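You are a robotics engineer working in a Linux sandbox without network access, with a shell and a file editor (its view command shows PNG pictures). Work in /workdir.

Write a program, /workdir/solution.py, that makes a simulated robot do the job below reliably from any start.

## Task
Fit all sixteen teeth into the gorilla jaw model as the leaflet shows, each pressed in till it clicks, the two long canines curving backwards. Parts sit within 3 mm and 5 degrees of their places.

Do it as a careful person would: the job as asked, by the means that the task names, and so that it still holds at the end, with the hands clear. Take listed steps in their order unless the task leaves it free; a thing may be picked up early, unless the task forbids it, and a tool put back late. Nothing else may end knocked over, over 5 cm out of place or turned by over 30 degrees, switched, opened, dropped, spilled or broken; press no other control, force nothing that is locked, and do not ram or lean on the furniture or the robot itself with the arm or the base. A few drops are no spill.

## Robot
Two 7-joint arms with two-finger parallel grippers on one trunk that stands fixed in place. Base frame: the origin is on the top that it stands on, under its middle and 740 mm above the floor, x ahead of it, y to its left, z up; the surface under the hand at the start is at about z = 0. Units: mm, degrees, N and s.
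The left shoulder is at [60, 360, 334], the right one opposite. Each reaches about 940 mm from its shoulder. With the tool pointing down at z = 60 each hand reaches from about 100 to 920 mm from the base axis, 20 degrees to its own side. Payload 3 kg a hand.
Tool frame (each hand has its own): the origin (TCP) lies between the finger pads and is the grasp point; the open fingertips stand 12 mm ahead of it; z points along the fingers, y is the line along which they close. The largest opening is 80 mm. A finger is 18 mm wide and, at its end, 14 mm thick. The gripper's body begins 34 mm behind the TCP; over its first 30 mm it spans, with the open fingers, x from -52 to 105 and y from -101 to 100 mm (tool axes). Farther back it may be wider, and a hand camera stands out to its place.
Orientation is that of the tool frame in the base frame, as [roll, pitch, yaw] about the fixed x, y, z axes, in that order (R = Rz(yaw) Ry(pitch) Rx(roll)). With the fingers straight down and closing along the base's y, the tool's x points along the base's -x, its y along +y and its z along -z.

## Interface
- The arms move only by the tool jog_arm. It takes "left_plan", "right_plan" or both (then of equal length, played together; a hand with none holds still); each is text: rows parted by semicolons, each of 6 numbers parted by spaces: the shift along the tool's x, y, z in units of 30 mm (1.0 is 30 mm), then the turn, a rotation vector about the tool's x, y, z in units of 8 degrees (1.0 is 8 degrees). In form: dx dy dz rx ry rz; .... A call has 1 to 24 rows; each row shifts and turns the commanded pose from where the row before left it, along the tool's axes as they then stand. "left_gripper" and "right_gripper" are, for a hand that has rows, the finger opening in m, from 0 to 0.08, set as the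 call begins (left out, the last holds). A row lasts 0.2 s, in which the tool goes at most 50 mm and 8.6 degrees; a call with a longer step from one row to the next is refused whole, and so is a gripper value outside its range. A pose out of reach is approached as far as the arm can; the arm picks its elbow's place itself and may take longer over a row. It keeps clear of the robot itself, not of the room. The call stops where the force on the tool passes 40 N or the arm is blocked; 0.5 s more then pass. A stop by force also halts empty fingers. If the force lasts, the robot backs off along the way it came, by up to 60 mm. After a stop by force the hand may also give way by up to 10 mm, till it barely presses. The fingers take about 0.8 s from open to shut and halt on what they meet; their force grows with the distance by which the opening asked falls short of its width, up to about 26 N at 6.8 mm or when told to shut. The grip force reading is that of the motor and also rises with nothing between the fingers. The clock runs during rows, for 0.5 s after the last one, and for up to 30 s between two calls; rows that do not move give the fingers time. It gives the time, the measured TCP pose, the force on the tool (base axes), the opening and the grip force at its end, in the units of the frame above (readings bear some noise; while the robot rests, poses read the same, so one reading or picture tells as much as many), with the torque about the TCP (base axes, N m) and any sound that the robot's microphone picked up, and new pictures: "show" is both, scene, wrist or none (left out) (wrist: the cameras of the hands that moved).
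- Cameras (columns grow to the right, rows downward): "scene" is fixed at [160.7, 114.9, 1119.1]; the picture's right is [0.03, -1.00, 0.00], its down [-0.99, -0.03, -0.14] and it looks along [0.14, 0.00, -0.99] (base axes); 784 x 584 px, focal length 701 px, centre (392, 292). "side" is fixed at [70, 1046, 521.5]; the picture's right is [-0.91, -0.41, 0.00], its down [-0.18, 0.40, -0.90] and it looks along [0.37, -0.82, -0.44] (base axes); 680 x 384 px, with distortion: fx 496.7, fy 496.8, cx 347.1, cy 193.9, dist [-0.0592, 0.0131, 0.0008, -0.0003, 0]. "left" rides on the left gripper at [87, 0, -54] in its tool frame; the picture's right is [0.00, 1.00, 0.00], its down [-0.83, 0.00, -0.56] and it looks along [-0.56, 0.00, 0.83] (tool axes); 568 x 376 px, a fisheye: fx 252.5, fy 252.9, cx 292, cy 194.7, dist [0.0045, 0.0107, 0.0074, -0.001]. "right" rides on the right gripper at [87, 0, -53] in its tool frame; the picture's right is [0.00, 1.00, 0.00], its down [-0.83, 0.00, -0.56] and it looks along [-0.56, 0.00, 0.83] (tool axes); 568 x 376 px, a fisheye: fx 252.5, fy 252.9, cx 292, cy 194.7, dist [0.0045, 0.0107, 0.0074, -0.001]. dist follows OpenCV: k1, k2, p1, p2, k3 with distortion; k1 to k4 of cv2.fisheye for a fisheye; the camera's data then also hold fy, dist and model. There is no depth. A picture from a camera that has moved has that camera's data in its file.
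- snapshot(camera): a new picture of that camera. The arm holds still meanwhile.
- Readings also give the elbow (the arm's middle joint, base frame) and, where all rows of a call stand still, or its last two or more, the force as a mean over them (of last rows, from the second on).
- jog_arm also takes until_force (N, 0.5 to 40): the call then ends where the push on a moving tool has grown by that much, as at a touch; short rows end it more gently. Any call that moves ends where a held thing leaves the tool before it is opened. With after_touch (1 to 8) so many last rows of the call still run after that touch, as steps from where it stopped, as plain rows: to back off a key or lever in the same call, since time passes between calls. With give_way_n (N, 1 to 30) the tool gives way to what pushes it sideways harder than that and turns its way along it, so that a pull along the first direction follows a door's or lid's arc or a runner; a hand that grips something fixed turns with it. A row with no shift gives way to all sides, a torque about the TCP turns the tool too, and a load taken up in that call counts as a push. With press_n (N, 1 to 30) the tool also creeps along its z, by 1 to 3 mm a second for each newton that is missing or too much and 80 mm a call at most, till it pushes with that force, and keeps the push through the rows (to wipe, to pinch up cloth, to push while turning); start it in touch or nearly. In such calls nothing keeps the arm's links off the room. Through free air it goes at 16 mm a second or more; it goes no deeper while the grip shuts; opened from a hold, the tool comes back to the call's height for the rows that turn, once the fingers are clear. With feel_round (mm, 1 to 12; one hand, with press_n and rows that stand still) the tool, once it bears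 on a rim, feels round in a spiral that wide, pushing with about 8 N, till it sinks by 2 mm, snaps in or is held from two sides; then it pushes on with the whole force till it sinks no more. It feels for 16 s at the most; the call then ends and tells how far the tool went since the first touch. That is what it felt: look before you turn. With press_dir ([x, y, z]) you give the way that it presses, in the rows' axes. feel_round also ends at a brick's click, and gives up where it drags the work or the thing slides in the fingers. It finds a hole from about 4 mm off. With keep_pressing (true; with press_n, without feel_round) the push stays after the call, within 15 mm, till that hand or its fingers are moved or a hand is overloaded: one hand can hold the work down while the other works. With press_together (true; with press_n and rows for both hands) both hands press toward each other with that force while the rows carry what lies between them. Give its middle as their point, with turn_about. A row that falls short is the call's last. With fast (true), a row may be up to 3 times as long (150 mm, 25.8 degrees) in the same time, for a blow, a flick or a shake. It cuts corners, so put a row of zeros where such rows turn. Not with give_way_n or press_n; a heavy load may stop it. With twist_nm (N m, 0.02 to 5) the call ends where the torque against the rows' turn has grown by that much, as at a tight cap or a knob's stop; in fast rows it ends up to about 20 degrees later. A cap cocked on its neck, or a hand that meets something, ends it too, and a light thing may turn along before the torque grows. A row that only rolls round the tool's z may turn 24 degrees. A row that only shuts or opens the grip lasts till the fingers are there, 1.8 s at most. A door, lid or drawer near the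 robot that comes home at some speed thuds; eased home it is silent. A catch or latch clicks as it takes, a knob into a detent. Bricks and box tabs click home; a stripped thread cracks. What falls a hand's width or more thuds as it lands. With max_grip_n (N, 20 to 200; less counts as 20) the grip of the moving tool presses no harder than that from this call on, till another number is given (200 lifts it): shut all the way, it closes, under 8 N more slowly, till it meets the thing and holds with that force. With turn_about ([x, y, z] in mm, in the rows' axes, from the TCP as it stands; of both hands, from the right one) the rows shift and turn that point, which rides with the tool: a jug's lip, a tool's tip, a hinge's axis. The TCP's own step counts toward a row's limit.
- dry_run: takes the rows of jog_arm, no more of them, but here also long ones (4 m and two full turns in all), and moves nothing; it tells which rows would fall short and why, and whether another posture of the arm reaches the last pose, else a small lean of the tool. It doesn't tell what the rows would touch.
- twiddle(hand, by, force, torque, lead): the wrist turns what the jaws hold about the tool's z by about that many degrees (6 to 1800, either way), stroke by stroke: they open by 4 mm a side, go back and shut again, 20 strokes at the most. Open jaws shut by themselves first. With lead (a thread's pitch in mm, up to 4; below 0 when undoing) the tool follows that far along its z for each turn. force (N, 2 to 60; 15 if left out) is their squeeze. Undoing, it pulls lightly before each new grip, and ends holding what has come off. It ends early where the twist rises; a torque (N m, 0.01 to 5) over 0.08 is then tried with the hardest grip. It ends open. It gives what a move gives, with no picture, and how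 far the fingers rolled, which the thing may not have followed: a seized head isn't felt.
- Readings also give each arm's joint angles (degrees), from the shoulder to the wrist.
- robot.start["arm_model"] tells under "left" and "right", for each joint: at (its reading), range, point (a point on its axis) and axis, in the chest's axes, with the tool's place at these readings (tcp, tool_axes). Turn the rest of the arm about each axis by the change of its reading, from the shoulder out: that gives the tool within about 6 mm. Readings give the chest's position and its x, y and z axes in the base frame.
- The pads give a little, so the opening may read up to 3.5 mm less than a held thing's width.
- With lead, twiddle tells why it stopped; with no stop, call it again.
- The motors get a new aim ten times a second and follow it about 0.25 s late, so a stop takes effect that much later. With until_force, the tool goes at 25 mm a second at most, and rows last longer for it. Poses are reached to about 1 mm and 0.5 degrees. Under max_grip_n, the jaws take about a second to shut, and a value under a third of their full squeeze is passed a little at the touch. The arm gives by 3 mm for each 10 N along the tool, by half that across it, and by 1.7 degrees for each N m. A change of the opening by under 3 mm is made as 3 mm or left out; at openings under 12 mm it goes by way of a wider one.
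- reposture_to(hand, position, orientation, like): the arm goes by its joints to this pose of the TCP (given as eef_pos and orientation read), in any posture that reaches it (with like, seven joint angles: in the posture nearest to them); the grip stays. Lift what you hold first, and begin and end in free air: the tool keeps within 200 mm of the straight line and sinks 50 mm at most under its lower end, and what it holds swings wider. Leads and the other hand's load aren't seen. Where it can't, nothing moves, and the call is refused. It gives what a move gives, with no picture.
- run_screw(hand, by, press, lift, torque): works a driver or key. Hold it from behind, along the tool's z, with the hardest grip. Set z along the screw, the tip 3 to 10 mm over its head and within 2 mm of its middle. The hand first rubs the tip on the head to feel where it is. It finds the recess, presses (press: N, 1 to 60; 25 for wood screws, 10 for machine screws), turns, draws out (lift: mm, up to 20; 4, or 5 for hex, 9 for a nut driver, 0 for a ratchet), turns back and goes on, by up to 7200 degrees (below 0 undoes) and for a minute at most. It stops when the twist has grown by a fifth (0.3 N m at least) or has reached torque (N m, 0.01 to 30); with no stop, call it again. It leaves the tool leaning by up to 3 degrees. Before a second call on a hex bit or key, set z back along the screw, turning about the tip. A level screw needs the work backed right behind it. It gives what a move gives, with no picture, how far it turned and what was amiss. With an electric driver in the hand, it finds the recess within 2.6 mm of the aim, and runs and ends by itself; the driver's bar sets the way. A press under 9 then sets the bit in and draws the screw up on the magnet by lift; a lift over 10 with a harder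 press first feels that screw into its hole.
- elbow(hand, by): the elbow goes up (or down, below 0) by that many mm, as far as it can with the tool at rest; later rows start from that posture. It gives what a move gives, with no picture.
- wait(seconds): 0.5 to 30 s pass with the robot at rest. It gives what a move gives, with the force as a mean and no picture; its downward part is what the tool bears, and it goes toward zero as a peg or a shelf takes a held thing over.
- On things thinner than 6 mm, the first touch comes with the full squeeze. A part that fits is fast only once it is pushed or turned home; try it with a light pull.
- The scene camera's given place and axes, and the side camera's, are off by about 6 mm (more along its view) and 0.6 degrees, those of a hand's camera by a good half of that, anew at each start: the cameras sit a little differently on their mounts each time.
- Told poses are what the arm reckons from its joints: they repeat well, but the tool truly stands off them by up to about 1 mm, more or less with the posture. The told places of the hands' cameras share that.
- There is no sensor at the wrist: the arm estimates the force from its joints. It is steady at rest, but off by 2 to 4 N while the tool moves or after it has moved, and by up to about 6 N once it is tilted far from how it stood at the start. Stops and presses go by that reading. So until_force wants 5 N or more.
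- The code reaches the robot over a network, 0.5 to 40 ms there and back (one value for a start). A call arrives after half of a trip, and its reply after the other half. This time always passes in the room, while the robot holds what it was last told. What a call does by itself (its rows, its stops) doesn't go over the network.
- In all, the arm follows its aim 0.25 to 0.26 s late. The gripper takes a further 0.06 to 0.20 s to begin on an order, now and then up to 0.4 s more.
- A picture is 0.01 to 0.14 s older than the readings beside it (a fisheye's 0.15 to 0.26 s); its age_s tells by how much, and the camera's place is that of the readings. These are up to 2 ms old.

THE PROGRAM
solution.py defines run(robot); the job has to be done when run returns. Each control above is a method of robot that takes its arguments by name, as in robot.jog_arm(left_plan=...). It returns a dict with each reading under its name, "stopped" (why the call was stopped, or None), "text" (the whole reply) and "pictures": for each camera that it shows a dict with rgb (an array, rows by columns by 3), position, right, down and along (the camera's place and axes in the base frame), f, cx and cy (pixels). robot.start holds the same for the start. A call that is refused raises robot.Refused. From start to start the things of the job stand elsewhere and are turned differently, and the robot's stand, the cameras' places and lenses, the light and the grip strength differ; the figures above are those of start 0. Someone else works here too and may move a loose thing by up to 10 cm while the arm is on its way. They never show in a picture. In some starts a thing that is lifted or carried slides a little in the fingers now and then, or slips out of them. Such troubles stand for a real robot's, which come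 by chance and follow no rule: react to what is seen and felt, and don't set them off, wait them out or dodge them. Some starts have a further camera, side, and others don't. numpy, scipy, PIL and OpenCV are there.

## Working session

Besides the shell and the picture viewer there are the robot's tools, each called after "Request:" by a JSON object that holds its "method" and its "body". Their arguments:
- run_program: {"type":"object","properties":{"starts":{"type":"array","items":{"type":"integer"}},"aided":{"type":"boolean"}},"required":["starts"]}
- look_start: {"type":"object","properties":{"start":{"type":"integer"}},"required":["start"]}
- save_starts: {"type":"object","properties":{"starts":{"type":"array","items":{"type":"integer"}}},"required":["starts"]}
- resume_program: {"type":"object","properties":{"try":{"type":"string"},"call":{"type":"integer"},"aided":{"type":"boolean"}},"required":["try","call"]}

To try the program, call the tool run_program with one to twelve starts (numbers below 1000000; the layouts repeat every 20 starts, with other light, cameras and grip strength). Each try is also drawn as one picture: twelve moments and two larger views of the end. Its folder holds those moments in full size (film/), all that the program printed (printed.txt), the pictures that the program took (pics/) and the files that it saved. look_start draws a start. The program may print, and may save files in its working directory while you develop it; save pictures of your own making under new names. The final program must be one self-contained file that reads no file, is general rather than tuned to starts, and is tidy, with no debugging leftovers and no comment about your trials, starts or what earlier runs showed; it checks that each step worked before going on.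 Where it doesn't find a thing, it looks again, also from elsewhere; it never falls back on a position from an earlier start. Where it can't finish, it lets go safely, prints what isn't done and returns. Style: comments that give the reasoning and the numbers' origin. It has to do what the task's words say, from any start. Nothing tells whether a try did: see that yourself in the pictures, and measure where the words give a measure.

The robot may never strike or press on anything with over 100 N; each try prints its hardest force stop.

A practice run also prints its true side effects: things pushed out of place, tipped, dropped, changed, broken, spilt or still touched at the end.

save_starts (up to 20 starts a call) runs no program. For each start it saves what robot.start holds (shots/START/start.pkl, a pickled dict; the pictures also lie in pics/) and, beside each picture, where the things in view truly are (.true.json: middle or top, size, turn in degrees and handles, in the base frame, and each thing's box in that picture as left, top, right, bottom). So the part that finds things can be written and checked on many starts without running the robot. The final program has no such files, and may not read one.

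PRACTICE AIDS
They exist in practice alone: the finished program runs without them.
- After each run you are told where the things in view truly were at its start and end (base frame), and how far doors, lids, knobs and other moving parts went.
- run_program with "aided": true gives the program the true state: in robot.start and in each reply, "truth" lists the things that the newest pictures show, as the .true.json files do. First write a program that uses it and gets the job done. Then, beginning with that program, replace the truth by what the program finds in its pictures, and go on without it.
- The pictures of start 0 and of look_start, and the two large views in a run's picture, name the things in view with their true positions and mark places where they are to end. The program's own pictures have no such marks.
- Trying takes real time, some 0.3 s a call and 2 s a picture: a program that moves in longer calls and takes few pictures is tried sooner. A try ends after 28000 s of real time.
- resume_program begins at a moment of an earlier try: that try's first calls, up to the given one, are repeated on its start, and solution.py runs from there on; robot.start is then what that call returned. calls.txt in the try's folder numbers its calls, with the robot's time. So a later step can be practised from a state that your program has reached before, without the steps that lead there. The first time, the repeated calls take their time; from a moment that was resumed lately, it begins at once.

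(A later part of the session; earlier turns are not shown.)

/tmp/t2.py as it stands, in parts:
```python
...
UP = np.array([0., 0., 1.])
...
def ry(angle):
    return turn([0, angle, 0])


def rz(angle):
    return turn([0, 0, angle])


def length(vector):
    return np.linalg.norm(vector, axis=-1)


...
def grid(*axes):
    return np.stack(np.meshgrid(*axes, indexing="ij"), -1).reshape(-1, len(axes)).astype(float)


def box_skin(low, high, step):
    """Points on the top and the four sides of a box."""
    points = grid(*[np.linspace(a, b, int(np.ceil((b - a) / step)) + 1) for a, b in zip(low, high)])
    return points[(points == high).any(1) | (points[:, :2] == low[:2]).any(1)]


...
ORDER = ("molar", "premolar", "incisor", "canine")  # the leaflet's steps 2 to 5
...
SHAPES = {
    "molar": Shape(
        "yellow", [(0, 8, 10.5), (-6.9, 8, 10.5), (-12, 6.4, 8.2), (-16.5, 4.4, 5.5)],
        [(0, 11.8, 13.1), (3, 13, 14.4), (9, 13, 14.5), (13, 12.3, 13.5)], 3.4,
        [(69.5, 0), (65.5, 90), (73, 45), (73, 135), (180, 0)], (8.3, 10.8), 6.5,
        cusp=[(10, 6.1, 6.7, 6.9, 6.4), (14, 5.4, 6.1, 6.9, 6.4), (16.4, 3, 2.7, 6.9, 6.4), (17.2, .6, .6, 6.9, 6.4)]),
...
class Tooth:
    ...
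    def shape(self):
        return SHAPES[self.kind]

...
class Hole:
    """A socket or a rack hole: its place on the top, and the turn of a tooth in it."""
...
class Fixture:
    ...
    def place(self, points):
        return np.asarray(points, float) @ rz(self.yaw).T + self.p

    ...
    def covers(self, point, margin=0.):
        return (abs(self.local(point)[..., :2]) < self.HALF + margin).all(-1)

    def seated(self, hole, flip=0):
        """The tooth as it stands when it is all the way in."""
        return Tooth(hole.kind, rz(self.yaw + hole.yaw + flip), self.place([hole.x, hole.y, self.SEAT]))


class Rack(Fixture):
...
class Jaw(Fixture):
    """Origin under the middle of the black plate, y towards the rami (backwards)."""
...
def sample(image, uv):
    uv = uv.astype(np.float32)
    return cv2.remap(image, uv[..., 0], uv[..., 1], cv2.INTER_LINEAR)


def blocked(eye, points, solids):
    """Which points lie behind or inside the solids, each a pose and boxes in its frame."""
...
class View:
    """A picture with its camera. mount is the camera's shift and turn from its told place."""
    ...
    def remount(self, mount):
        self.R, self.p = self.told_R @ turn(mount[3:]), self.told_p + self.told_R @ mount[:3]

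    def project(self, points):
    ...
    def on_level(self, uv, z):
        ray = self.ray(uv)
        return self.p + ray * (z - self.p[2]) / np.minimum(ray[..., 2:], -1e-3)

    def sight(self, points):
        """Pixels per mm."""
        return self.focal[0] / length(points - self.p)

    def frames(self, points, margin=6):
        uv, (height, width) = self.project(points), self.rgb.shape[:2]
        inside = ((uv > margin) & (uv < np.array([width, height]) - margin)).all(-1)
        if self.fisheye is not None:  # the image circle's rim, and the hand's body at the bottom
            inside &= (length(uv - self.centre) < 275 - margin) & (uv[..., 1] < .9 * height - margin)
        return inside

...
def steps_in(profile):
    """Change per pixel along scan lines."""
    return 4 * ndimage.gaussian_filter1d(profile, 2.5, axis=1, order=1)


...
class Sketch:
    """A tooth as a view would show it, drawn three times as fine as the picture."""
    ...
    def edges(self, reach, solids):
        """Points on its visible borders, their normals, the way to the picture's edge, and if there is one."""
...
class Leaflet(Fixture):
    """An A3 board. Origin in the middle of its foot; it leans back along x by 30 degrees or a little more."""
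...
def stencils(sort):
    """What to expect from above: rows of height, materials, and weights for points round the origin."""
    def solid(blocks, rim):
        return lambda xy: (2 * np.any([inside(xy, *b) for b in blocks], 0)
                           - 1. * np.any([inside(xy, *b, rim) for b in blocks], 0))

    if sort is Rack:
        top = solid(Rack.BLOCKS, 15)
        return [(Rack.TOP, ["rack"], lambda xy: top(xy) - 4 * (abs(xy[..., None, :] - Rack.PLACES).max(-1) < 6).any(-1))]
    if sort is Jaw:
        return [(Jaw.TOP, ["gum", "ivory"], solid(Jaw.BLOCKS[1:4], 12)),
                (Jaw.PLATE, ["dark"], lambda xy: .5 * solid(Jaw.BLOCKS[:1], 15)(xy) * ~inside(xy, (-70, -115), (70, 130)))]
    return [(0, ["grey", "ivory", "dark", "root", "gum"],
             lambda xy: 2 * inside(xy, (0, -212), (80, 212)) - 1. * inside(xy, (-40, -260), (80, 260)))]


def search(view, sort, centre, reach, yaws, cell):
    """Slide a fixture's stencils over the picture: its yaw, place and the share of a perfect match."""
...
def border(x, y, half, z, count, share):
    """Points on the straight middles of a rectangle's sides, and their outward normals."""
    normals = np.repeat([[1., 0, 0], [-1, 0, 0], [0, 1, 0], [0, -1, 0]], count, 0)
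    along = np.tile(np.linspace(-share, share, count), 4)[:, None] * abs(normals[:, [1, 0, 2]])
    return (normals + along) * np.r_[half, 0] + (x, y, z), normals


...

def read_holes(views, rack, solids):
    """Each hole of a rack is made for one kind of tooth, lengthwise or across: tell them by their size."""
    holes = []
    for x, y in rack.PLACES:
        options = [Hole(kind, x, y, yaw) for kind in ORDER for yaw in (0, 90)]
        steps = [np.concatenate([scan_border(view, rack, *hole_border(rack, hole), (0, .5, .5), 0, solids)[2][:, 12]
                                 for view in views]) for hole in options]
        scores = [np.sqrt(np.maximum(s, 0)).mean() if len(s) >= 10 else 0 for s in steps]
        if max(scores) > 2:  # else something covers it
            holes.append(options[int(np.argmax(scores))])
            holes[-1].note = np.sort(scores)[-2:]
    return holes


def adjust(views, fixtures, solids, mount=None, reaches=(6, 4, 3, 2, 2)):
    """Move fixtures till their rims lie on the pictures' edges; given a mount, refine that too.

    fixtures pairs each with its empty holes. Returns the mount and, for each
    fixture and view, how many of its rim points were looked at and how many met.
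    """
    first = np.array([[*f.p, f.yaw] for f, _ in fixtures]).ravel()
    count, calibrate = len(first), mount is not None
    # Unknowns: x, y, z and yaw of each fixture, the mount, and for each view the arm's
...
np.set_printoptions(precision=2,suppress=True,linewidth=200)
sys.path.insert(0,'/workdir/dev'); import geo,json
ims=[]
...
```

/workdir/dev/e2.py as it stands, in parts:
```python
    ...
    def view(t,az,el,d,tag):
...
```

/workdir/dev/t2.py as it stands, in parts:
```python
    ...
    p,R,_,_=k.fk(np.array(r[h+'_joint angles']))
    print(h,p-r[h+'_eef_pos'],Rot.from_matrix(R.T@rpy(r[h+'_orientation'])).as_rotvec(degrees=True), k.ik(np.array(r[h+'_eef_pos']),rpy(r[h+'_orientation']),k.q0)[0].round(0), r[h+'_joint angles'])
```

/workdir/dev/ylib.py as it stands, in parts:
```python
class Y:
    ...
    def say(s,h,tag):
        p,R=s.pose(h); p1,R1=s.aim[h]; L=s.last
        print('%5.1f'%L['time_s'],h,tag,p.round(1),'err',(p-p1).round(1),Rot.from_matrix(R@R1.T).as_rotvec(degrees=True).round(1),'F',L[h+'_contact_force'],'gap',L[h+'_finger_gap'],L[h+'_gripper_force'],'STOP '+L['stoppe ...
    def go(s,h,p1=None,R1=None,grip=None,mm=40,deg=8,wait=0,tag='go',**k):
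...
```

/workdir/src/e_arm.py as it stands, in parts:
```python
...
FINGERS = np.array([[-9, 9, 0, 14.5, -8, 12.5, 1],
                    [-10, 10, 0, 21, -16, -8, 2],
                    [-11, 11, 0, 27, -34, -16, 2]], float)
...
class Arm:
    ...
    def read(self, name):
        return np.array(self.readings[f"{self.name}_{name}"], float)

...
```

View /workdir/v/a.png

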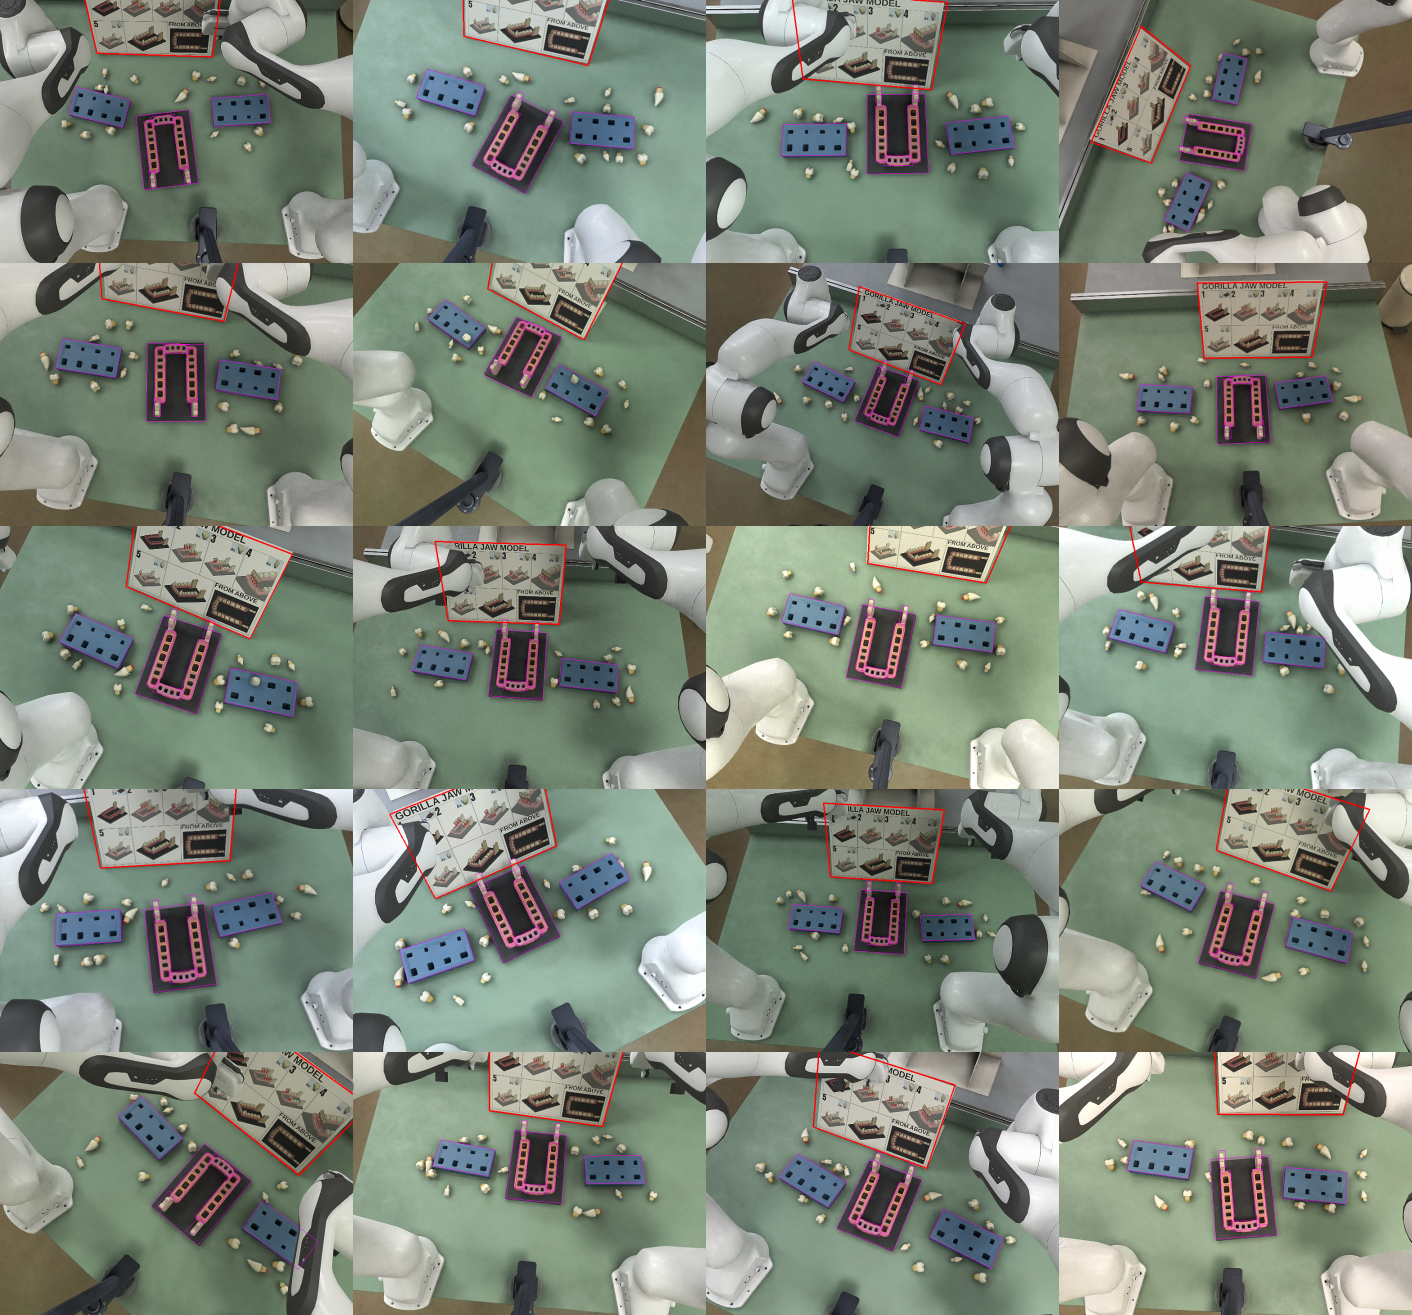

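```bash
cd /workdir/src; python - <<'EOF'
s=open('d_fix.py').read()
s=s.replace('''        return [(Jaw.TOP, ["gum", "ivory"], solid(Jaw.BLOCKS[1:4], 12)),
''','''        gums, sockets = solid(Jaw.BLOCKS[1:4], 12), np.array([(hole.x, hole.y) for hole in Jaw.SOCKETS])
        return [(Jaw.TOP, ["gum", "ivory"], lambda xy: gums(xy) * (abs(xy[..., None, :] - sockets).max(-1) > 10).all(-1)),
''')
open('d_fix.py','w').write(s)
EOF
cat > f_world.py <<'EOF'
# ---------------------------------------------------------------- what is where

def padded(points, radius):
    return np.c_[points, np.full(len(points), radius)]


def post(x, y, radius, height):
    return padded(grid([x], [y], np.arange(0, height, 25)), radius)


JAW_SKIN = np.vstack([box_skin(*block, 5) for block in Jaw.BLOCKS])
RACK_SKIN = box_skin(*Rack.BLOCKS[0], 5)
# The scene camera's post, the arms' bases, and the low wall along the table's far edge.
FURNITURE = np.vstack([post(10, 0, 75, 900), post(25, 360, 115, 60), post(25, -360, 115, 60),
                       padded(grid([735, 785, 835, 885], np.arange(-800, 801, 25), [20, 60, 100]), 30)])


class World:
    """What the pictures have shown so far."""

    def __init__(self, jaw, racks, leaflet):
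        self.jaw, self.racks, self.leaflet = jaw, racks, leaflet
        self.teeth = []    # loose ones, lying or standing
        self.strays = []   # x, y, z and radius of what may be a tooth but wasn't made out
        self.fitted = []   # sockets whose tooth has clicked
        self.furniture = FURNITURE

    def fitted_teeth(self):
        return [self.jaw.seated(socket) for socket in self.fitted]

    def holder(self, tooth):
        """The fixture and the hole that a tooth stands in, if any."""
        for fixture in (self.jaw, *self.racks):
            for hole in fixture.holes:
                off = tooth.p - fixture.seated(hole).p
                if length(off[:2]) < 7 and -4 < off[2] < 12 and tooth.tilt < 30:
                    return fixture, hole
        return None, None

    def empty(self, fixture):
        taken = self.fitted + [self.holder(tooth)[1] for tooth in self.teeth]
        return [hole for hole in fixture.holes if hole not in taken]

    def solids(self):
        """What may hide a tooth or a rim, for blocked()."""
        crowns = [(t.R, t.p, np.array([[np.r_[-t.shape.half, 0], np.r_[t.shape.half, 17]]]))
                  for t in self.fitted_teeth()]
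        return [(rz(f.yaw), f.p, f.BLOCKS) for f in (self.jaw, *self.racks)] + crowns

    def pale_solids(self):
        """What looks like a loose tooth and isn't: the rami, the gums with their teeth, the leaflet."""
        blocks = Jaw.BLOCKS[1:] + [[-4], [4]]
        fitted = [(t.R, t.p, np.array([[t.shape.vertices.min(0) - 3, t.shape.vertices.max(0) + 3]]))
                  for t in self.fitted_teeth()]
        board = (rz(self.leaflet.yaw) @ ry(30), self.leaflet.p, np.array([[[-8, -230, -20], [200, 230, 320]]]))
        return [(rz(self.jaw.yaw), self.jaw.p, blocks), board] + fitted

    def floors(self, view, pixel):
        """Heights of what a tooth at this pixel may lie on."""
        raised = [(self.jaw, Jaw.PLATE)] + [(rack, Rack.TOP) for rack in self.racks]
        floors = [top for f, top in raised if f.covers(view.on_level(pixel, top + 12), 5)]
        return floors + [0.] * (not any(f.covers(view.on_level(pixel, top), -25) for f, top in raised))

    def standing(self, view, pixel):
        """Teeth that could stand in a rack hole at this pixel."""
        guesses = []
        for rack in self.racks:
            seen = rack.local(view.on_level(pixel, Rack.TOP + 12))[:2]
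            x, y = Rack.PLACES[length(Rack.PLACES - seen).argmin()]
            if length(seen - (x, y)) < 20:
                holes = [h for h in rack.holes if (h.x, h.y) == (x, y)]
                for hole in holes or [Hole(kind, x, y, yaw) for kind in ORDER for yaw in (0, 90)]:
                    guesses += [rack.seated(hole, flip) for flip in ((0, 180) if hole.kind == "canine" else (0,))]
        return guesses

    def has_room(self, tooth):
        """No tooth reaches into a fixture but by its root into a hole, and none floats beside one."""
        skin = tooth.skin()[(tooth.shape.skin[:, 2] > 0) | (tooth.tilt > 30)]
        for fixture in (self.jaw, *self.racks):
            local = fixture.local(skin)[:, None]
            if ((local > fixture.BLOCKS[:, 0] + 4) & (local < fixture.BLOCKS[:, 1] - 4)).all(-1).any():
                return False
        return not tooth.floor or any(f.covers(tooth.middle, 5) for f in (self.jaw, *self.racks))

    def obstacles(self, without=None):
        """Everything to keep clear of, as rows of x, y, z and radius."""
        teeth = [tooth for tooth in self.teeth + self.fitted_teeth() if tooth is not without]
        return np.vstack([self.furniture, padded(self.leaflet.place(Leaflet.FACE), 12),
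                          padded(self.jaw.place(JAW_SKIN), .5), np.reshape(self.strays, (-1, 4))]
                         + [padded(rack.place(RACK_SKIN), .5) for rack in self.racks]
                         + [padded(tooth.skin(), .5) for tooth in teeth])


EOF
cat > ../dev/off.py <<'EOF'
import pickle,sys,time,json
np.set_printoptions(precision=2,suppress=True,linewidth=200)
sys.path.insert(0,'/workdir/dev'); import geo
def hand_solids(R,p,gap):
    b=FINGERS[:,:6]+np.array([0,0,gap,gap,0,0])/2; b=b.reshape(-1,3,2).transpose(0,2,1)+[[-2,-.01,-2],[2,3,2]]
    m=b*(1,-1,1); m[:,:,1]=m[:,::-1,1].copy()
    return [(R,p,np.vstack([b,m]))]
def mkview(d,mount=np.zeros(6)):
    v=View(d['pic'],mount); c=d['cam']; v.d=d
    if c!='scene': v.hand=hand_solids(Rotation.from_euler('xyz',d['read'][c+'_orientation'],degrees=True).as_matrix(),np.array(d['read'][c+'_eef_pos']),d['read'][c+'_finger_gap'])
    return v
def setup(L,verbose=True):
    v=mkview(L[0]); j=search(v,Jaw,(400,0),(280,450),range(0,360,3),4)
    rs=[search(v,Rack,(400,j[1][1]+s*330),(280,260),range(0,180,3),4) for s in(1,-1)]
    l=search(v,Leaflet,(580,0),(160,450),range(-20,21,2),5)
    W=World(Jaw(j[0],j[1],Jaw.SOCKETS),[Rack(r[0],r[1],[]) for r in rs],Leaflet(*l[:2],[])); views={}
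    for cam,rack in zip(('left','right'),W.racks):
        vs=[mkview(d) for d in L if d['cam']==cam]; views[cam]=vs
        a=search(vs[0],Jaw,W.jaw.p,(36,36),W.jaw.yaw+np.arange(-4,5),1.5); W.jaw.yaw,W.jaw.p=a[:2]
        mount,met=adjust(vs[:3],[(W.jaw,W.jaw.holes)],W.solids,np.zeros(6))
        for v in vs: v.remount(mount)
        b=search(vs[3],Rack,rack.p,(36,36),rack.yaw+np.arange(-4,5),1.5); rack.yaw,rack.p=b[:2]
        adjust(vs[3:4],[(rack,[])],W.solids); rack.holes=read_holes(vs[3:4],rack,W.solids())
        m2,met2=adjust(vs[:5],[(W.jaw,W.jaw.holes),(rack,rack.holes)],W.solids,mount,(3,2,2))
        for v in vs: v.remount(m2)
        if verbose:
            print(cam,'scores %.2f %.2f %.2f'%(j[2],a[2],b[2]),'mount',mount,m2-mount,'jaw',W.jaw.p,'%.1f'%W.jaw.yaw,'rack z %.1f'%rack.p[2],'met',(met2[...,1]/(met2[...,0]+1e-9)).ravel())
            print('   ',' '.join((h.kind[0].upper() if h.yaw else h.kind[0])+'%.1f/%.1f'%tuple(h.note) for h in rack.holes))
    return W,views
def overlay(v,teeth,strays=(),sc=1.5):
    im=cv2.resize(v.rgb,None,fx=sc,fy=sc,interpolation=cv2.INTER_CUBIC)
    for t in teeth:
        P,n,off,ok=Sketch(v,t).edges(2,[])
        for u in (v.project(P)+.5)*sc-.5: cv2.circle(im,(int(round(u[0])),int(round(u[1]))),0,(255,0,255),-1)
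        u=v.project(t.middle)*sc; cv2.putText(im,t.kind[0],(int(u[0]),int(u[1])),0,.5,(0,0,0),1)
    for s in strays: u=v.project(s[:3])*sc; cv2.circle(im,(int(u[0]),int(u[1])),int(s[3]*v.sight(s[:3])*sc),(255,0,0),1)
    return im
def centre(t): V=t.shape.vertices; return t.p+t.R@((V.max(0)+V.min(0))/2)
EOF
cat > /tmp/t.py <<'EOF'
for n in (1,3,5,7,8,10):
    L=pickle.load(open(f'../runs/006_start{n}/log.pkl','rb')); t=time.time()
    print(n,L[0]['truth'][0]['centre'],L[0]['truth'][0]['yaw']); W,views=setup(L)
print(time.time()-t)
EOF
cat a_base.py b_models.py c_view.py d_fix.py e_arm.py f_world.py ../dev/off.py /tmp/t.py > /tmp/t2.py; python /tmp/t2.py
```

```text
1 [294.0, -56.0, 47.0] -103.0
left scores 0.51 0.44 0.84 mount [-0.593  1.045  0.226 -0.446  0.168 -0.173] [ 0.274  0.424 -0.074  0.109 -0.078 -0.141] jaw [294.118 -55.796  -0.065] 256.9 rack z 0.1 met [0.979 0.972 0.97  1.    1.    1.    1.    1.    0.993 1.   ]
    i5.3/6.3 M5.5/5.7 p5.4/6.3 C5.0/6.2 i5.7/6.4 m6.0/6.4 p5.6/6.6 m5.9/6.4
right scores 0.51 0.37 0.84 mount [-0.349 -2.801  2.323  0.044  0.261  0.124] [ 0.45   0.071 -0.043 -0.    -0.099 -0.001] jaw [293.766 -56.925   0.123] 256.9 rack z -0.1 met [0.983 0.971 0.975 0.992 1.    0.88  0.932 0.    0.901 0.863]
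    P5.1/5.4 C5.4/5.5 C5.2/5.3 I4.7/5.3 C4.6/4.9 i5.0/5.0 I4.3/4.9 M4.7/4.9
3 [379.0, 145.0, 47.0] -82.0
left scores 0.41 0.36 0.82 mount [ 0.897  2.344  0.793 -0.032  0.036 -0.282] [ 0.629  0.292 -0.052  0.05  -0.19   0.242] jaw [378.808 145.258   0.005] 278.4 rack z 0.0 met [0.987 0.971 0.971 1.    1.    0.972 1.    1.    0.947 1.   ]
    i4.7/5.4 M4.8/4.9 p4.8/5.4 C4.7/5.3 i4.9/5.5 m5.2/5.4 p5.0/5.5 m5.1/5.5
right scores 0.41 0.35 0.84 mount [ 0.231  0.113  4.028 -0.225 -0.385  0.259] [-0.413  0.15  -0.224  0.01   0.117 -0.354] jaw [380.662 146.049   0.15 ] 278.2 rack z -0.1 met [0.979 0.958 0.966 1.    1.    0.985 1.    1.    0.961 0.982]
    P4.3/5.6 M5.0/5.3 M5.1/5.5 I4.8/5.6 C4.4/5.5 P5.0/5.5 I4.4/5.4 M5.0/5.3
5 [432.0, 121.0, 47.0] 94.0
left scores 0.36 0.36 0.80 mount [ 1.231 -2.547 -1.027 -0.434  0.111  0.447] [-0.06  -0.074 -0.115 -0.059  0.007 -0.788] jaw [431.747 119.823   0.012] 94.1 rack z 0.0 met [0.96  0.966 0.966 0.963 1.    0.987 1.    0.75  0.986 1.   ]
    i4.7/5.4 p4.9/5.5 C4.8/5.4 i5.2/5.9 m5.6/5.8 p5.0/5.9 m5.4/5.7
right scores 0.36 0.37 0.81 mount [ 2.002  0.144 -6.166 -0.451 -0.049 -0.522] [ 0.839  0.052  0.07  -0.032 -0.175  0.497] jaw [431.491 122.117   0.084] 94.1 rack z -0.1 met [0.978 0.946 0.987 1.    1.    0.946 0.957 0.706 0.964 0.957]
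    P4.1/4.8 M5.0/5.0 M4.8/4.8 I4.8/5.3 P5.4/5.5 I4.3/5.1 M5.1/5.4
7 [310.0, 11.0, 47.0] 88.0
left scores 0.48 0.31 0.84 mount [ 4.134 -4.265  2.047 -0.398 -0.209  0.356] [-0.058  0.406 -0.14   0.075  0.023 -0.564] jaw [310.268  11.447   0.042] 88.0 rack z -0.0 met [0.982 0.985 0.983 1.    1.    1.    1.    0.    0.895 0.913]
    i5.0/5.5 C5.0/5.3 I5.3/5.3 C5.1/5.5 i5.1/5.6 c5.7/5.7 p5.7/5.8 c5.7/5.9
right scores 0.48 0.37 0.85 mount [-1.967 -3.634 -2.539 -0.097  0.102 -0.467] [ 0.926  0.689 -0.328  0.128 -0.225  0.612] jaw [311.389  12.755   0.265] 88.0 rack z -0.3 met [0.973 0.98  0.996 0.988 0.923 0.984 1.    0.935 0.934 0.97 ]
    P4.3/5.0 M4.8/4.9 C4.9/5.0 I4.4/5.3 C4.6/5.0 P5.2/5.4 I4.2/5.1 M5.1/5.4
8 [373.0, 140.0, 47.0] -90.0
left scores 0.47 0.33 0.83 mount [-0.107  2.121  5.575 -0.277  0.506 -0.094] [ 0.54   0.019  0.117  0.006 -0.16  -0.045] jaw [372.987 140.628  -0.062] 270.1 rack z 0.1 met [0.975 0.967 0.979 1.    1.    0.955 1.    1.    0.921 0.991]
    i4.7/5.2 C5.2/5.2 p5.3/5.6 C4.7/5.5 i5.1/5.7 m5.4/5.6 p5.3/5.8 m5.5/5.6
right scores 0.47 0.33 0.82 mount [ 1.101 -0.837  5.056  0.119 -0.165  0.335] [-0.219  0.006  0.091 -0.006  0.089 -0.21 ] jaw [373.831 139.736   0.066] 270.0 rack z -0.0 met [0.975 0.944 0.955 0.994 1.    0.988 1.    1.    0.993 0.98 ]
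    P4.2/6.1 M5.4/6.0 M5.2/5.8 I5.1/6.4 P4.7/6.4 I4.8/5.9 M5.3/6.0
10 [306.0, 91.0, 47.0] -88.0
left scores 0.47 0.35 0.84 mount [-1.213 -1.492  3.509 -0.048 -0.144 -0.12 ] [ 0.331  0.396 -0.141  0.069 -0.052 -0.015] jaw [305.131  90.684   0.132] 271.7 rack z -0.1 met [0.983 0.958 0.95  1.    1.    1.    1.    1.    0.98  1.   ]
    i5.8/6.4 M5.7/6.1 p5.6/6.6 C4.9/6.7 i6.1/6.8 m6.4/6.8 p5.3/7.2 m6.3/7.0
right scores 0.47 0.26 0.84 mount [ 2.198  0.264 10.751 -0.175 -0.192  0.214] [-0.576  0.346 -0.15   0.088  0.164 -0.401] jaw [305.143  93.183   0.112] 271.8 rack z -0.0 met [0.967 0.958 0.974 1.    1.    1.    1.    0.    0.961 1.   ]
    P4.5/6.4 M5.9/6.6 M5.7/6.2 I5.5/6.6 C4.4/6.0 P5.3/5.9 I4.8/6.0 M5.1/5.9
1.8631412982940674
```

```bash
cd /workdir/src; python - <<'EOF'
s=open('d_fix.py').read()
a=s.index('def read_holes'); b=s.index('def adjust')
s=s[:a]+'''def read_holes(view, rack):
    """Each hole of a rack is made for one kind of tooth, lengthwise or across: tell them by their size."""
    holes, radii = [], np.arange(2, 16, .25)
    starts, outward = border(0, 0, np.zeros(2), Rack.TOP, 1, 0)
    lines = starts[:, None, None] + outward[:, None, None] * radii[:, None] + np.cross(outward, UP)[
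        :, None, None] * np.array([-2, 0, 2])[:, None, None]
    for x, y in Rack.PLACES:
        points = rack.place(lines + (x, y, 0)).reshape(12, -1, 3)
        uv = view.project(points)
        if (not view.frames(points).all() or blocked(view.p, points[:, -1], view.hand).any()
                or sample(view.shows["ivory"], uv).mean() > .1):
            continue  # out of the picture, or a tooth stands in it
        rise = steps_in(sample(view.rgb[..., 2], uv).reshape(4, 3, -1).mean(1))
        half = radii[rise.argmax(1)].reshape(2, 2).mean(1) - Rack.PLAY
        holes.append(min((Hole(kind, x, y, yaw) for kind in ORDER for yaw in (0, 90)),
                         key=lambda hole: length(SHAPES[hole.kind].socket - (half[::-1] if hole.yaw else half))))
        holes[-1].note = half
    return holes


'''+s[b:]
open('d_fix.py','w').write(s)
s=open('../dev/off.py').read()
s=s.replace("read_holes(vs[3:4],rack,W.solids())","read_holes(min(vs[3:5],key=lambda v:length(v.p-rack.p)),rack)")
open('../dev/off.py','w').write(s)
EOF
cat a_base.py b_models.py c_view.py d_fix.py e_arm.py f_world.py ../dev/off.py /tmp/t.py > /tmp/t2.py; python /tmp/t2.py | grep '^    '
```

```text
    i4.5/5.5 M10.3/8.0 p7.5/5.3 C9.1/7.2 i4.5/5.3 m8.1/10.5 p7.3/5.5 m8.2/10.5
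    P5.2/7.2 C10.1/7.7 M10.3/7.6 I5.1/3.9 C8.6/7.2 i5.1/6.8 I5.1/4.0 M10.2/7.6
    i4.0/5.3 M10.2/7.6 p7.3/5.3 C8.8/7.1 i4.5/5.3 m7.8/10.3 p7.1/5.3 m8.0/10.5
    P5.6/7.6 M10.3/7.8 M10.5/8.0 I5.5/4.3 C9.1/7.2 P5.7/7.1 I5.3/4.2 M10.6/7.8
    i4.2/5.3 p7.3/5.2 C8.8/7.1 i4.6/5.5 m8.0/10.3 p7.6/5.3 m8.1/10.3
    P5.6/7.7 M10.3/7.6 M10.2/7.7 I5.2/4.3 P5.2/7.1 I5.3/4.2 M10.5/7.8
    i4.1/5.0 C10.1/7.7 p7.1/4.8 C8.7/7.1 i4.2/5.1 c7.7/10.1 p7.2/5.1 m7.7/10.2
    P5.3/7.3 M10.3/7.6 M10.2/7.7 I5.5/4.2 C8.6/7.1 P5.2/7.1 I5.2/4.2 M10.5/7.7
    i4.1/5.0 M10.2/7.7 p7.3/5.1 C8.8/7.2 i4.5/5.3 m8.1/10.3 p7.3/5.3 m7.8/10.2
    P5.7/7.7 M10.5/8.1 M10.7/7.8 I5.5/4.3 P5.6/7.3 I5.5/4.3 M10.6/7.7
    i4.2/5.2 M10.3/7.7 p7.6/5.3 C9.1/7.2 i4.8/5.2 m8.0/10.3 p7.6/5.7 m8.1/10.7
    P5.6/7.6 M10.6/8.1 M10.5/8.1 I5.6/4.5 C9.1/7.5 P5.5/7.5 I5.5/4.3 M10.6/8.0
```

```bash
cd /workdir; ls; ls src dev runs; wc -l src/*; cat src/a_base.py src/b_models.py
```

```text
dev
pics
runs
shots
solution.py
src
start0
v
dev:
cal003.pkl
cal1.py
e1.py
e2.py
e3.py
e4.py
e5.py
geo.py
kin.py
mont.py
off.py
shape.py
shape_c.pkl
shape_i.pkl
shape_m.pkl
shape_p.pkl
t1.py
t2.py
t3.py
t4.py
t5.py
t6.py
t7.py
xlib.py
ylib.py

runs:
002_start0
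003_start0
004_start0
005_start0
006_start1
006_start10
006_start3
006_start5
006_start7
006_start8

src:
a_base.py
b_models.py
c_view.py
d_fix.py
e_arm.py
f_world.py
   80 src/a_base.py
  152 src/b_models.py
  339 src/c_view.py
  152 src/d_fix.py
  178 src/e_arm.py
   93 src/f_world.py
  994 total
"""Fit the sixteen teeth into the gorilla jaw model.

The teeth lie on their sides and have to go in root down, between neighbours
that leave room for the fingers only across the row. So each one is moved twice:

1. A leaning hand takes it by the crown, leans the other way and stands it in a
   hole of one of the two blue racks.
2. An upright hand takes it from there, carries it to its socket and presses
   till it clicks.

A tooth that a leaning hand can't get at is first laid on a free spot. Every
grip and every insertion is aimed from a fresh picture and checked afterwards;
a tooth that is lost on the way is looked for and begun anew.

Units are mm, degrees and N. A pose is a rotation matrix R and a position p.
"""
import itertools
from dataclasses import dataclass

import cv2
import numpy as np
from scipy import ndimage
from scipy.spatial.transform import Rotation

# ---------------------------------------------------------------- geometry

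UP = np.array([0., 0., 1.])
DOWN = np.diag([-1., 1., -1.])  # fingers down, hand camera on the robot's side


def turn(vector):
    return cv2.Rodrigues(np.radians(np.asarray(vector, float)))[0]


def turn_of(R):
    return Rotation.from_matrix(R).as_rotvec(degrees=True)


def rx(angle):
    return turn([angle, 0, 0])


def ry(angle):
    return turn([0, angle, 0])


def rz(angle):
    return turn([0, 0, angle])


def length(vector):
    return np.linalg.norm(vector, axis=-1)


def unit(vector):
    return vector / length(vector)[..., None]


def bearing(vector):
    return np.degrees(np.arctan2(vector[1], vector[0]))


def angle_between(a, b):
    return np.degrees(np.arccos(np.clip(a @ b, -1, 1)))


def grid(*axes):
    return np.stack(np.meshgrid(*axes, indexing="ij"), -1).reshape(-1, len(axes)).astype(float)


def box_skin(low, high, step):
    """Points on the top and the four sides of a box."""
    points = grid(*[np.linspace(a, b, int(np.ceil((b - a) / step)) + 1) for a, b in zip(low, high)])
    return points[(points == high).any(1) | (points[:, :2] == low[:2]).any(1)]


class Setback(Exception):
    """A step didn't work out; the tooth in question is looked for and begun anew."""


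# ---------------------------------------------------------------- the parts

# All sizes in this section are the parts' own, measured with the hand cameras.

ORDER = ("molar", "premolar", "incisor", "canine")  # the leaflet's steps 2 to 5


def ring(z, half_x, half_y, y=0., x=0., power=2., count=24):
    """A level cross-section; a higher power makes it more square."""
    angle = np.arange(count) * 2 * np.pi / count
    c, s = np.cos(angle), np.sin(angle)
    radius = (abs(c) ** power + abs(s) ** power) ** (-1 / power)
    return np.c_[x + half_x * radius * c, y + half_y * radius * s, np.full(count, z)]


class Shape:
    """A kind of tooth as convex pieces; origin at the neck, z up the crown.

    root, crown and cusp are rows of z, half x, half y and offset y, x. The root's
    last span has the kind's colour. rests are the (tilt, roll) in which it comes
    to lie, socket the half size of its socket, waist the z where the crown is
    widest and so where the pads belong.
    """

    def __init__(self, tip, root, crown, power, rests, socket, waist, cusp=(), bent=False):
        self.tip, self.rests, self.socket, self.waist = tip, rests, np.array(socket), waist
        self.half = np.max([row[1:3] for row in crown], 0)
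        self.depth = -root[-1][0]
        root = [ring(*row, power=5.2) for row in root]
        crown = [ring(*row, power=power) for row in crown]
        pieces = [(tip, root[2:]), ("root", root[:3]), ("under", crown[:1])]
        if bent:
            pieces += [("ivory", crown[:4])] + [("ivory", crown[i:i + 2]) for i in range(3, len(crown) - 1)]
        else:
            pieces.append(("ivory", crown))
        if cusp:
            one = np.vstack([ring(*row, count=12) for row in cusp])
            pieces += [("ivory", [one * (sx, sy, 1)]) for sx in (-1, 1) for sy in ((-1, 1) if cusp[0][3] else (1,))]
        self.colours = [colour for colour, _ in pieces]
        self.vertices = np.vstack([np.vstack(rings) for _, rings in pieces])
        self.starts = np.cumsum([0] + [len(np.vstack(rings)) for _, rings in pieces])
        # Half a turn about z changes nothing, save on the bent canine.
        self.flips = (0,) if bent else (0, 180)
        # The skin at about 3 mm, for keeping clear of it.
        rings = np.array(root[::-1] + crown)
        skin = np.vstack([self.vertices, ((rings[1:] + rings[:-1]) / 2).reshape(-1, 3)])
        self.skin = skin[np.unique(np.round(skin / 3), axis=0, return_index=True)[1]]


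SHAPES = {
    "molar": Shape(
        "yellow", [(0, 8, 10.5), (-6.9, 8, 10.5), (-12, 6.4, 8.2), (-16.5, 4.4, 5.5)],
        [(0, 11.8, 13.1), (3, 13, 14.4), (9, 13, 14.5), (13, 12.3, 13.5)], 3.4,
        [(69.5, 0), (65.5, 90), (73, 45), (73, 135), (180, 0)], (8.3, 10.8), 6.5,
        cusp=[(10, 6.1, 6.7, 6.9, 6.4), (14, 5.4, 6.1, 6.9, 6.4), (16.4, 3, 2.7, 6.9, 6.4), (17.2, .6, .6, 6.9, 6.4)]),
    "premolar": Shape(
        "green", [(0, 7.5, 5.4), (-7, 7.5, 5.4), (-12, 5.8, 4.3), (-16.8, 3.8, 2.9)],
        [(0, 10.3, 9.5), (3, 11.4, 10.1), (9, 11.5, 10.3), (13.5, 11, 8.9)], 3.7,
        [(78, 0), (80, 90)], (7.8, 5.8), 6.5,
        cusp=[(11, 5.7, 9.8, 0, 5.9), (16, 4, 5.8, 0, 5.9), (18.5, 1.8, 2.3, 0, 5.9), (19.5, .4, .4, 0, 5.9)]),
    "incisor": Shape(
        "blue", [(0, 4.5, 5.4), (-6.8, 4.5, 5.4), (-12, 3.5, 4.2), (-16.9, 2.4, 2.8)],
        [(0, 7.2, 7.9), (3, 7.5, 8.5), (8.9, 7.9, 8.4), (11, 8, 7.4), (19, 8.1, 3.3), (22.4, 7.7, 1.2)], 3.3,
        [(94, 0), (86, 90)], (4.8, 5.8), 6),
    "canine": Shape(
        "red", [(0, 7.2, 8.9), (-7, 7.2, 8.9), (-16, 5.8, 6.9), (-20.8, 3.6, 4.7)],
        [(0, 11.4, 12.3), (4, 12, 13), (10.8, 11.7, 12.8, .1), (15, 10.3, 11.8, .5), (22, 8.2, 9.9, 1.8),
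         (29, 6.5, 7.7, 4), (36, 4.2, 5, 7.1), (41, 1.9, 2.4, 9.8), (42.9, .7, .5, 10.7)], 3.0,
        [(96, 90), (96, 270), (105, 0)], (7.8, 9.3), 6.5, bent=True),
}


@dataclass(eq=False)
class Tooth:
    kind: str
    R: np.ndarray
    p: np.ndarray
    floor: float = 0.   # height of what it lies on
    sight: float = 0.   # pixels per mm in the picture that gave this pose
    failures: int = 0

    @property
    def shape(self):
        return SHAPES[self.kind]

    @property
    def middle(self):
        return self.p + self.shape.waist * self.R[:, 2]

    @property
    def tilt(self):
        return angle_between(self.R[:, 2], UP)

    def skin(self):
        return self.shape.skin @ self.R.T + self.p

    def moved(self, R, p):
        return Tooth(self.kind, R @ self.R, R @ self.p + p, self.floor, self.sight, self.failures)


@dataclass(eq=False)
class Hole:
    """A socket or a rack hole: its place on the top, and the turn of a tooth in it."""
    kind: str
    x: float
    y: float
    yaw: float = 0.


@dataclass(eq=False)
class Fixture:
    """The jaw or a rack: something with holes that stands flat on the table."""
    yaw: float
    p: np.ndarray
    holes: list

    def place(self, points):
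        return np.asarray(points, float) @ rz(self.yaw).T + self.p

    def local(self, points):
        return (points - self.p) @ rz(self.yaw)

    def covers(self, point, margin=0.):
        return (abs(self.local(point)[..., :2]) < self.HALF + margin).all(-1)

    def seated(self, hole, flip=0):
        """The tooth as it stands when it is all the way in."""
        return Tooth(hole.kind, rz(self.yaw + hole.yaw + flip), self.place([hole.x, hole.y, self.SEAT]))


class Rack(Fixture):
    HALF, TOP, SEAT = np.array([99, 51]), 27.7, 28.
    PLAY = .65  # its holes are this much wider than the sockets, each side
    PLACES = grid([-75, -25, 25, 75], [-26, 26])
    BLOCKS = np.array([[[-99, -51, 0], [99, 51, TOP]]])


class Jaw(Fixture):
    """Origin under the middle of the black plate, y towards the rami (backwards)."""
    HALF, PLATE, TOP, SEAT = np.array([95, 130]), 10., 49.5, 51.6
    PLAY = 0.
    BLOCKS = np.array([[[-95, -130, 0], [95, 130, PLATE]],
                       [[-66, -101, 22], [-34, 76, TOP]], [[34, -101, 22], [66, 76, TOP]],  # gums
                       [[-42, -113, 22], [42, -84, TOP]],
                       [[-65, 72, PLATE], [-46, 127, 94]], [[46, 72, PLATE], [65, 127, 94]]])  # rami
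    # Back to front, and the incisors from one end: then one side of each socket is still free.
    SOCKETS = ([Hole("molar", x, y) for y in (52, 21.5, -9.1) for x in (-50, 50)]
               + [Hole("premolar", x, y) for y in (-35.6, -58.1) for x in (-50, 50)]
               + [Hole("incisor", x, y) for x, y in ((-27, -97.2), (-9, -99.2), (9, -99.2), (27, -97.2))]
               + [Hole("canine", x, -84.1) for x in (-50, 50)])
```

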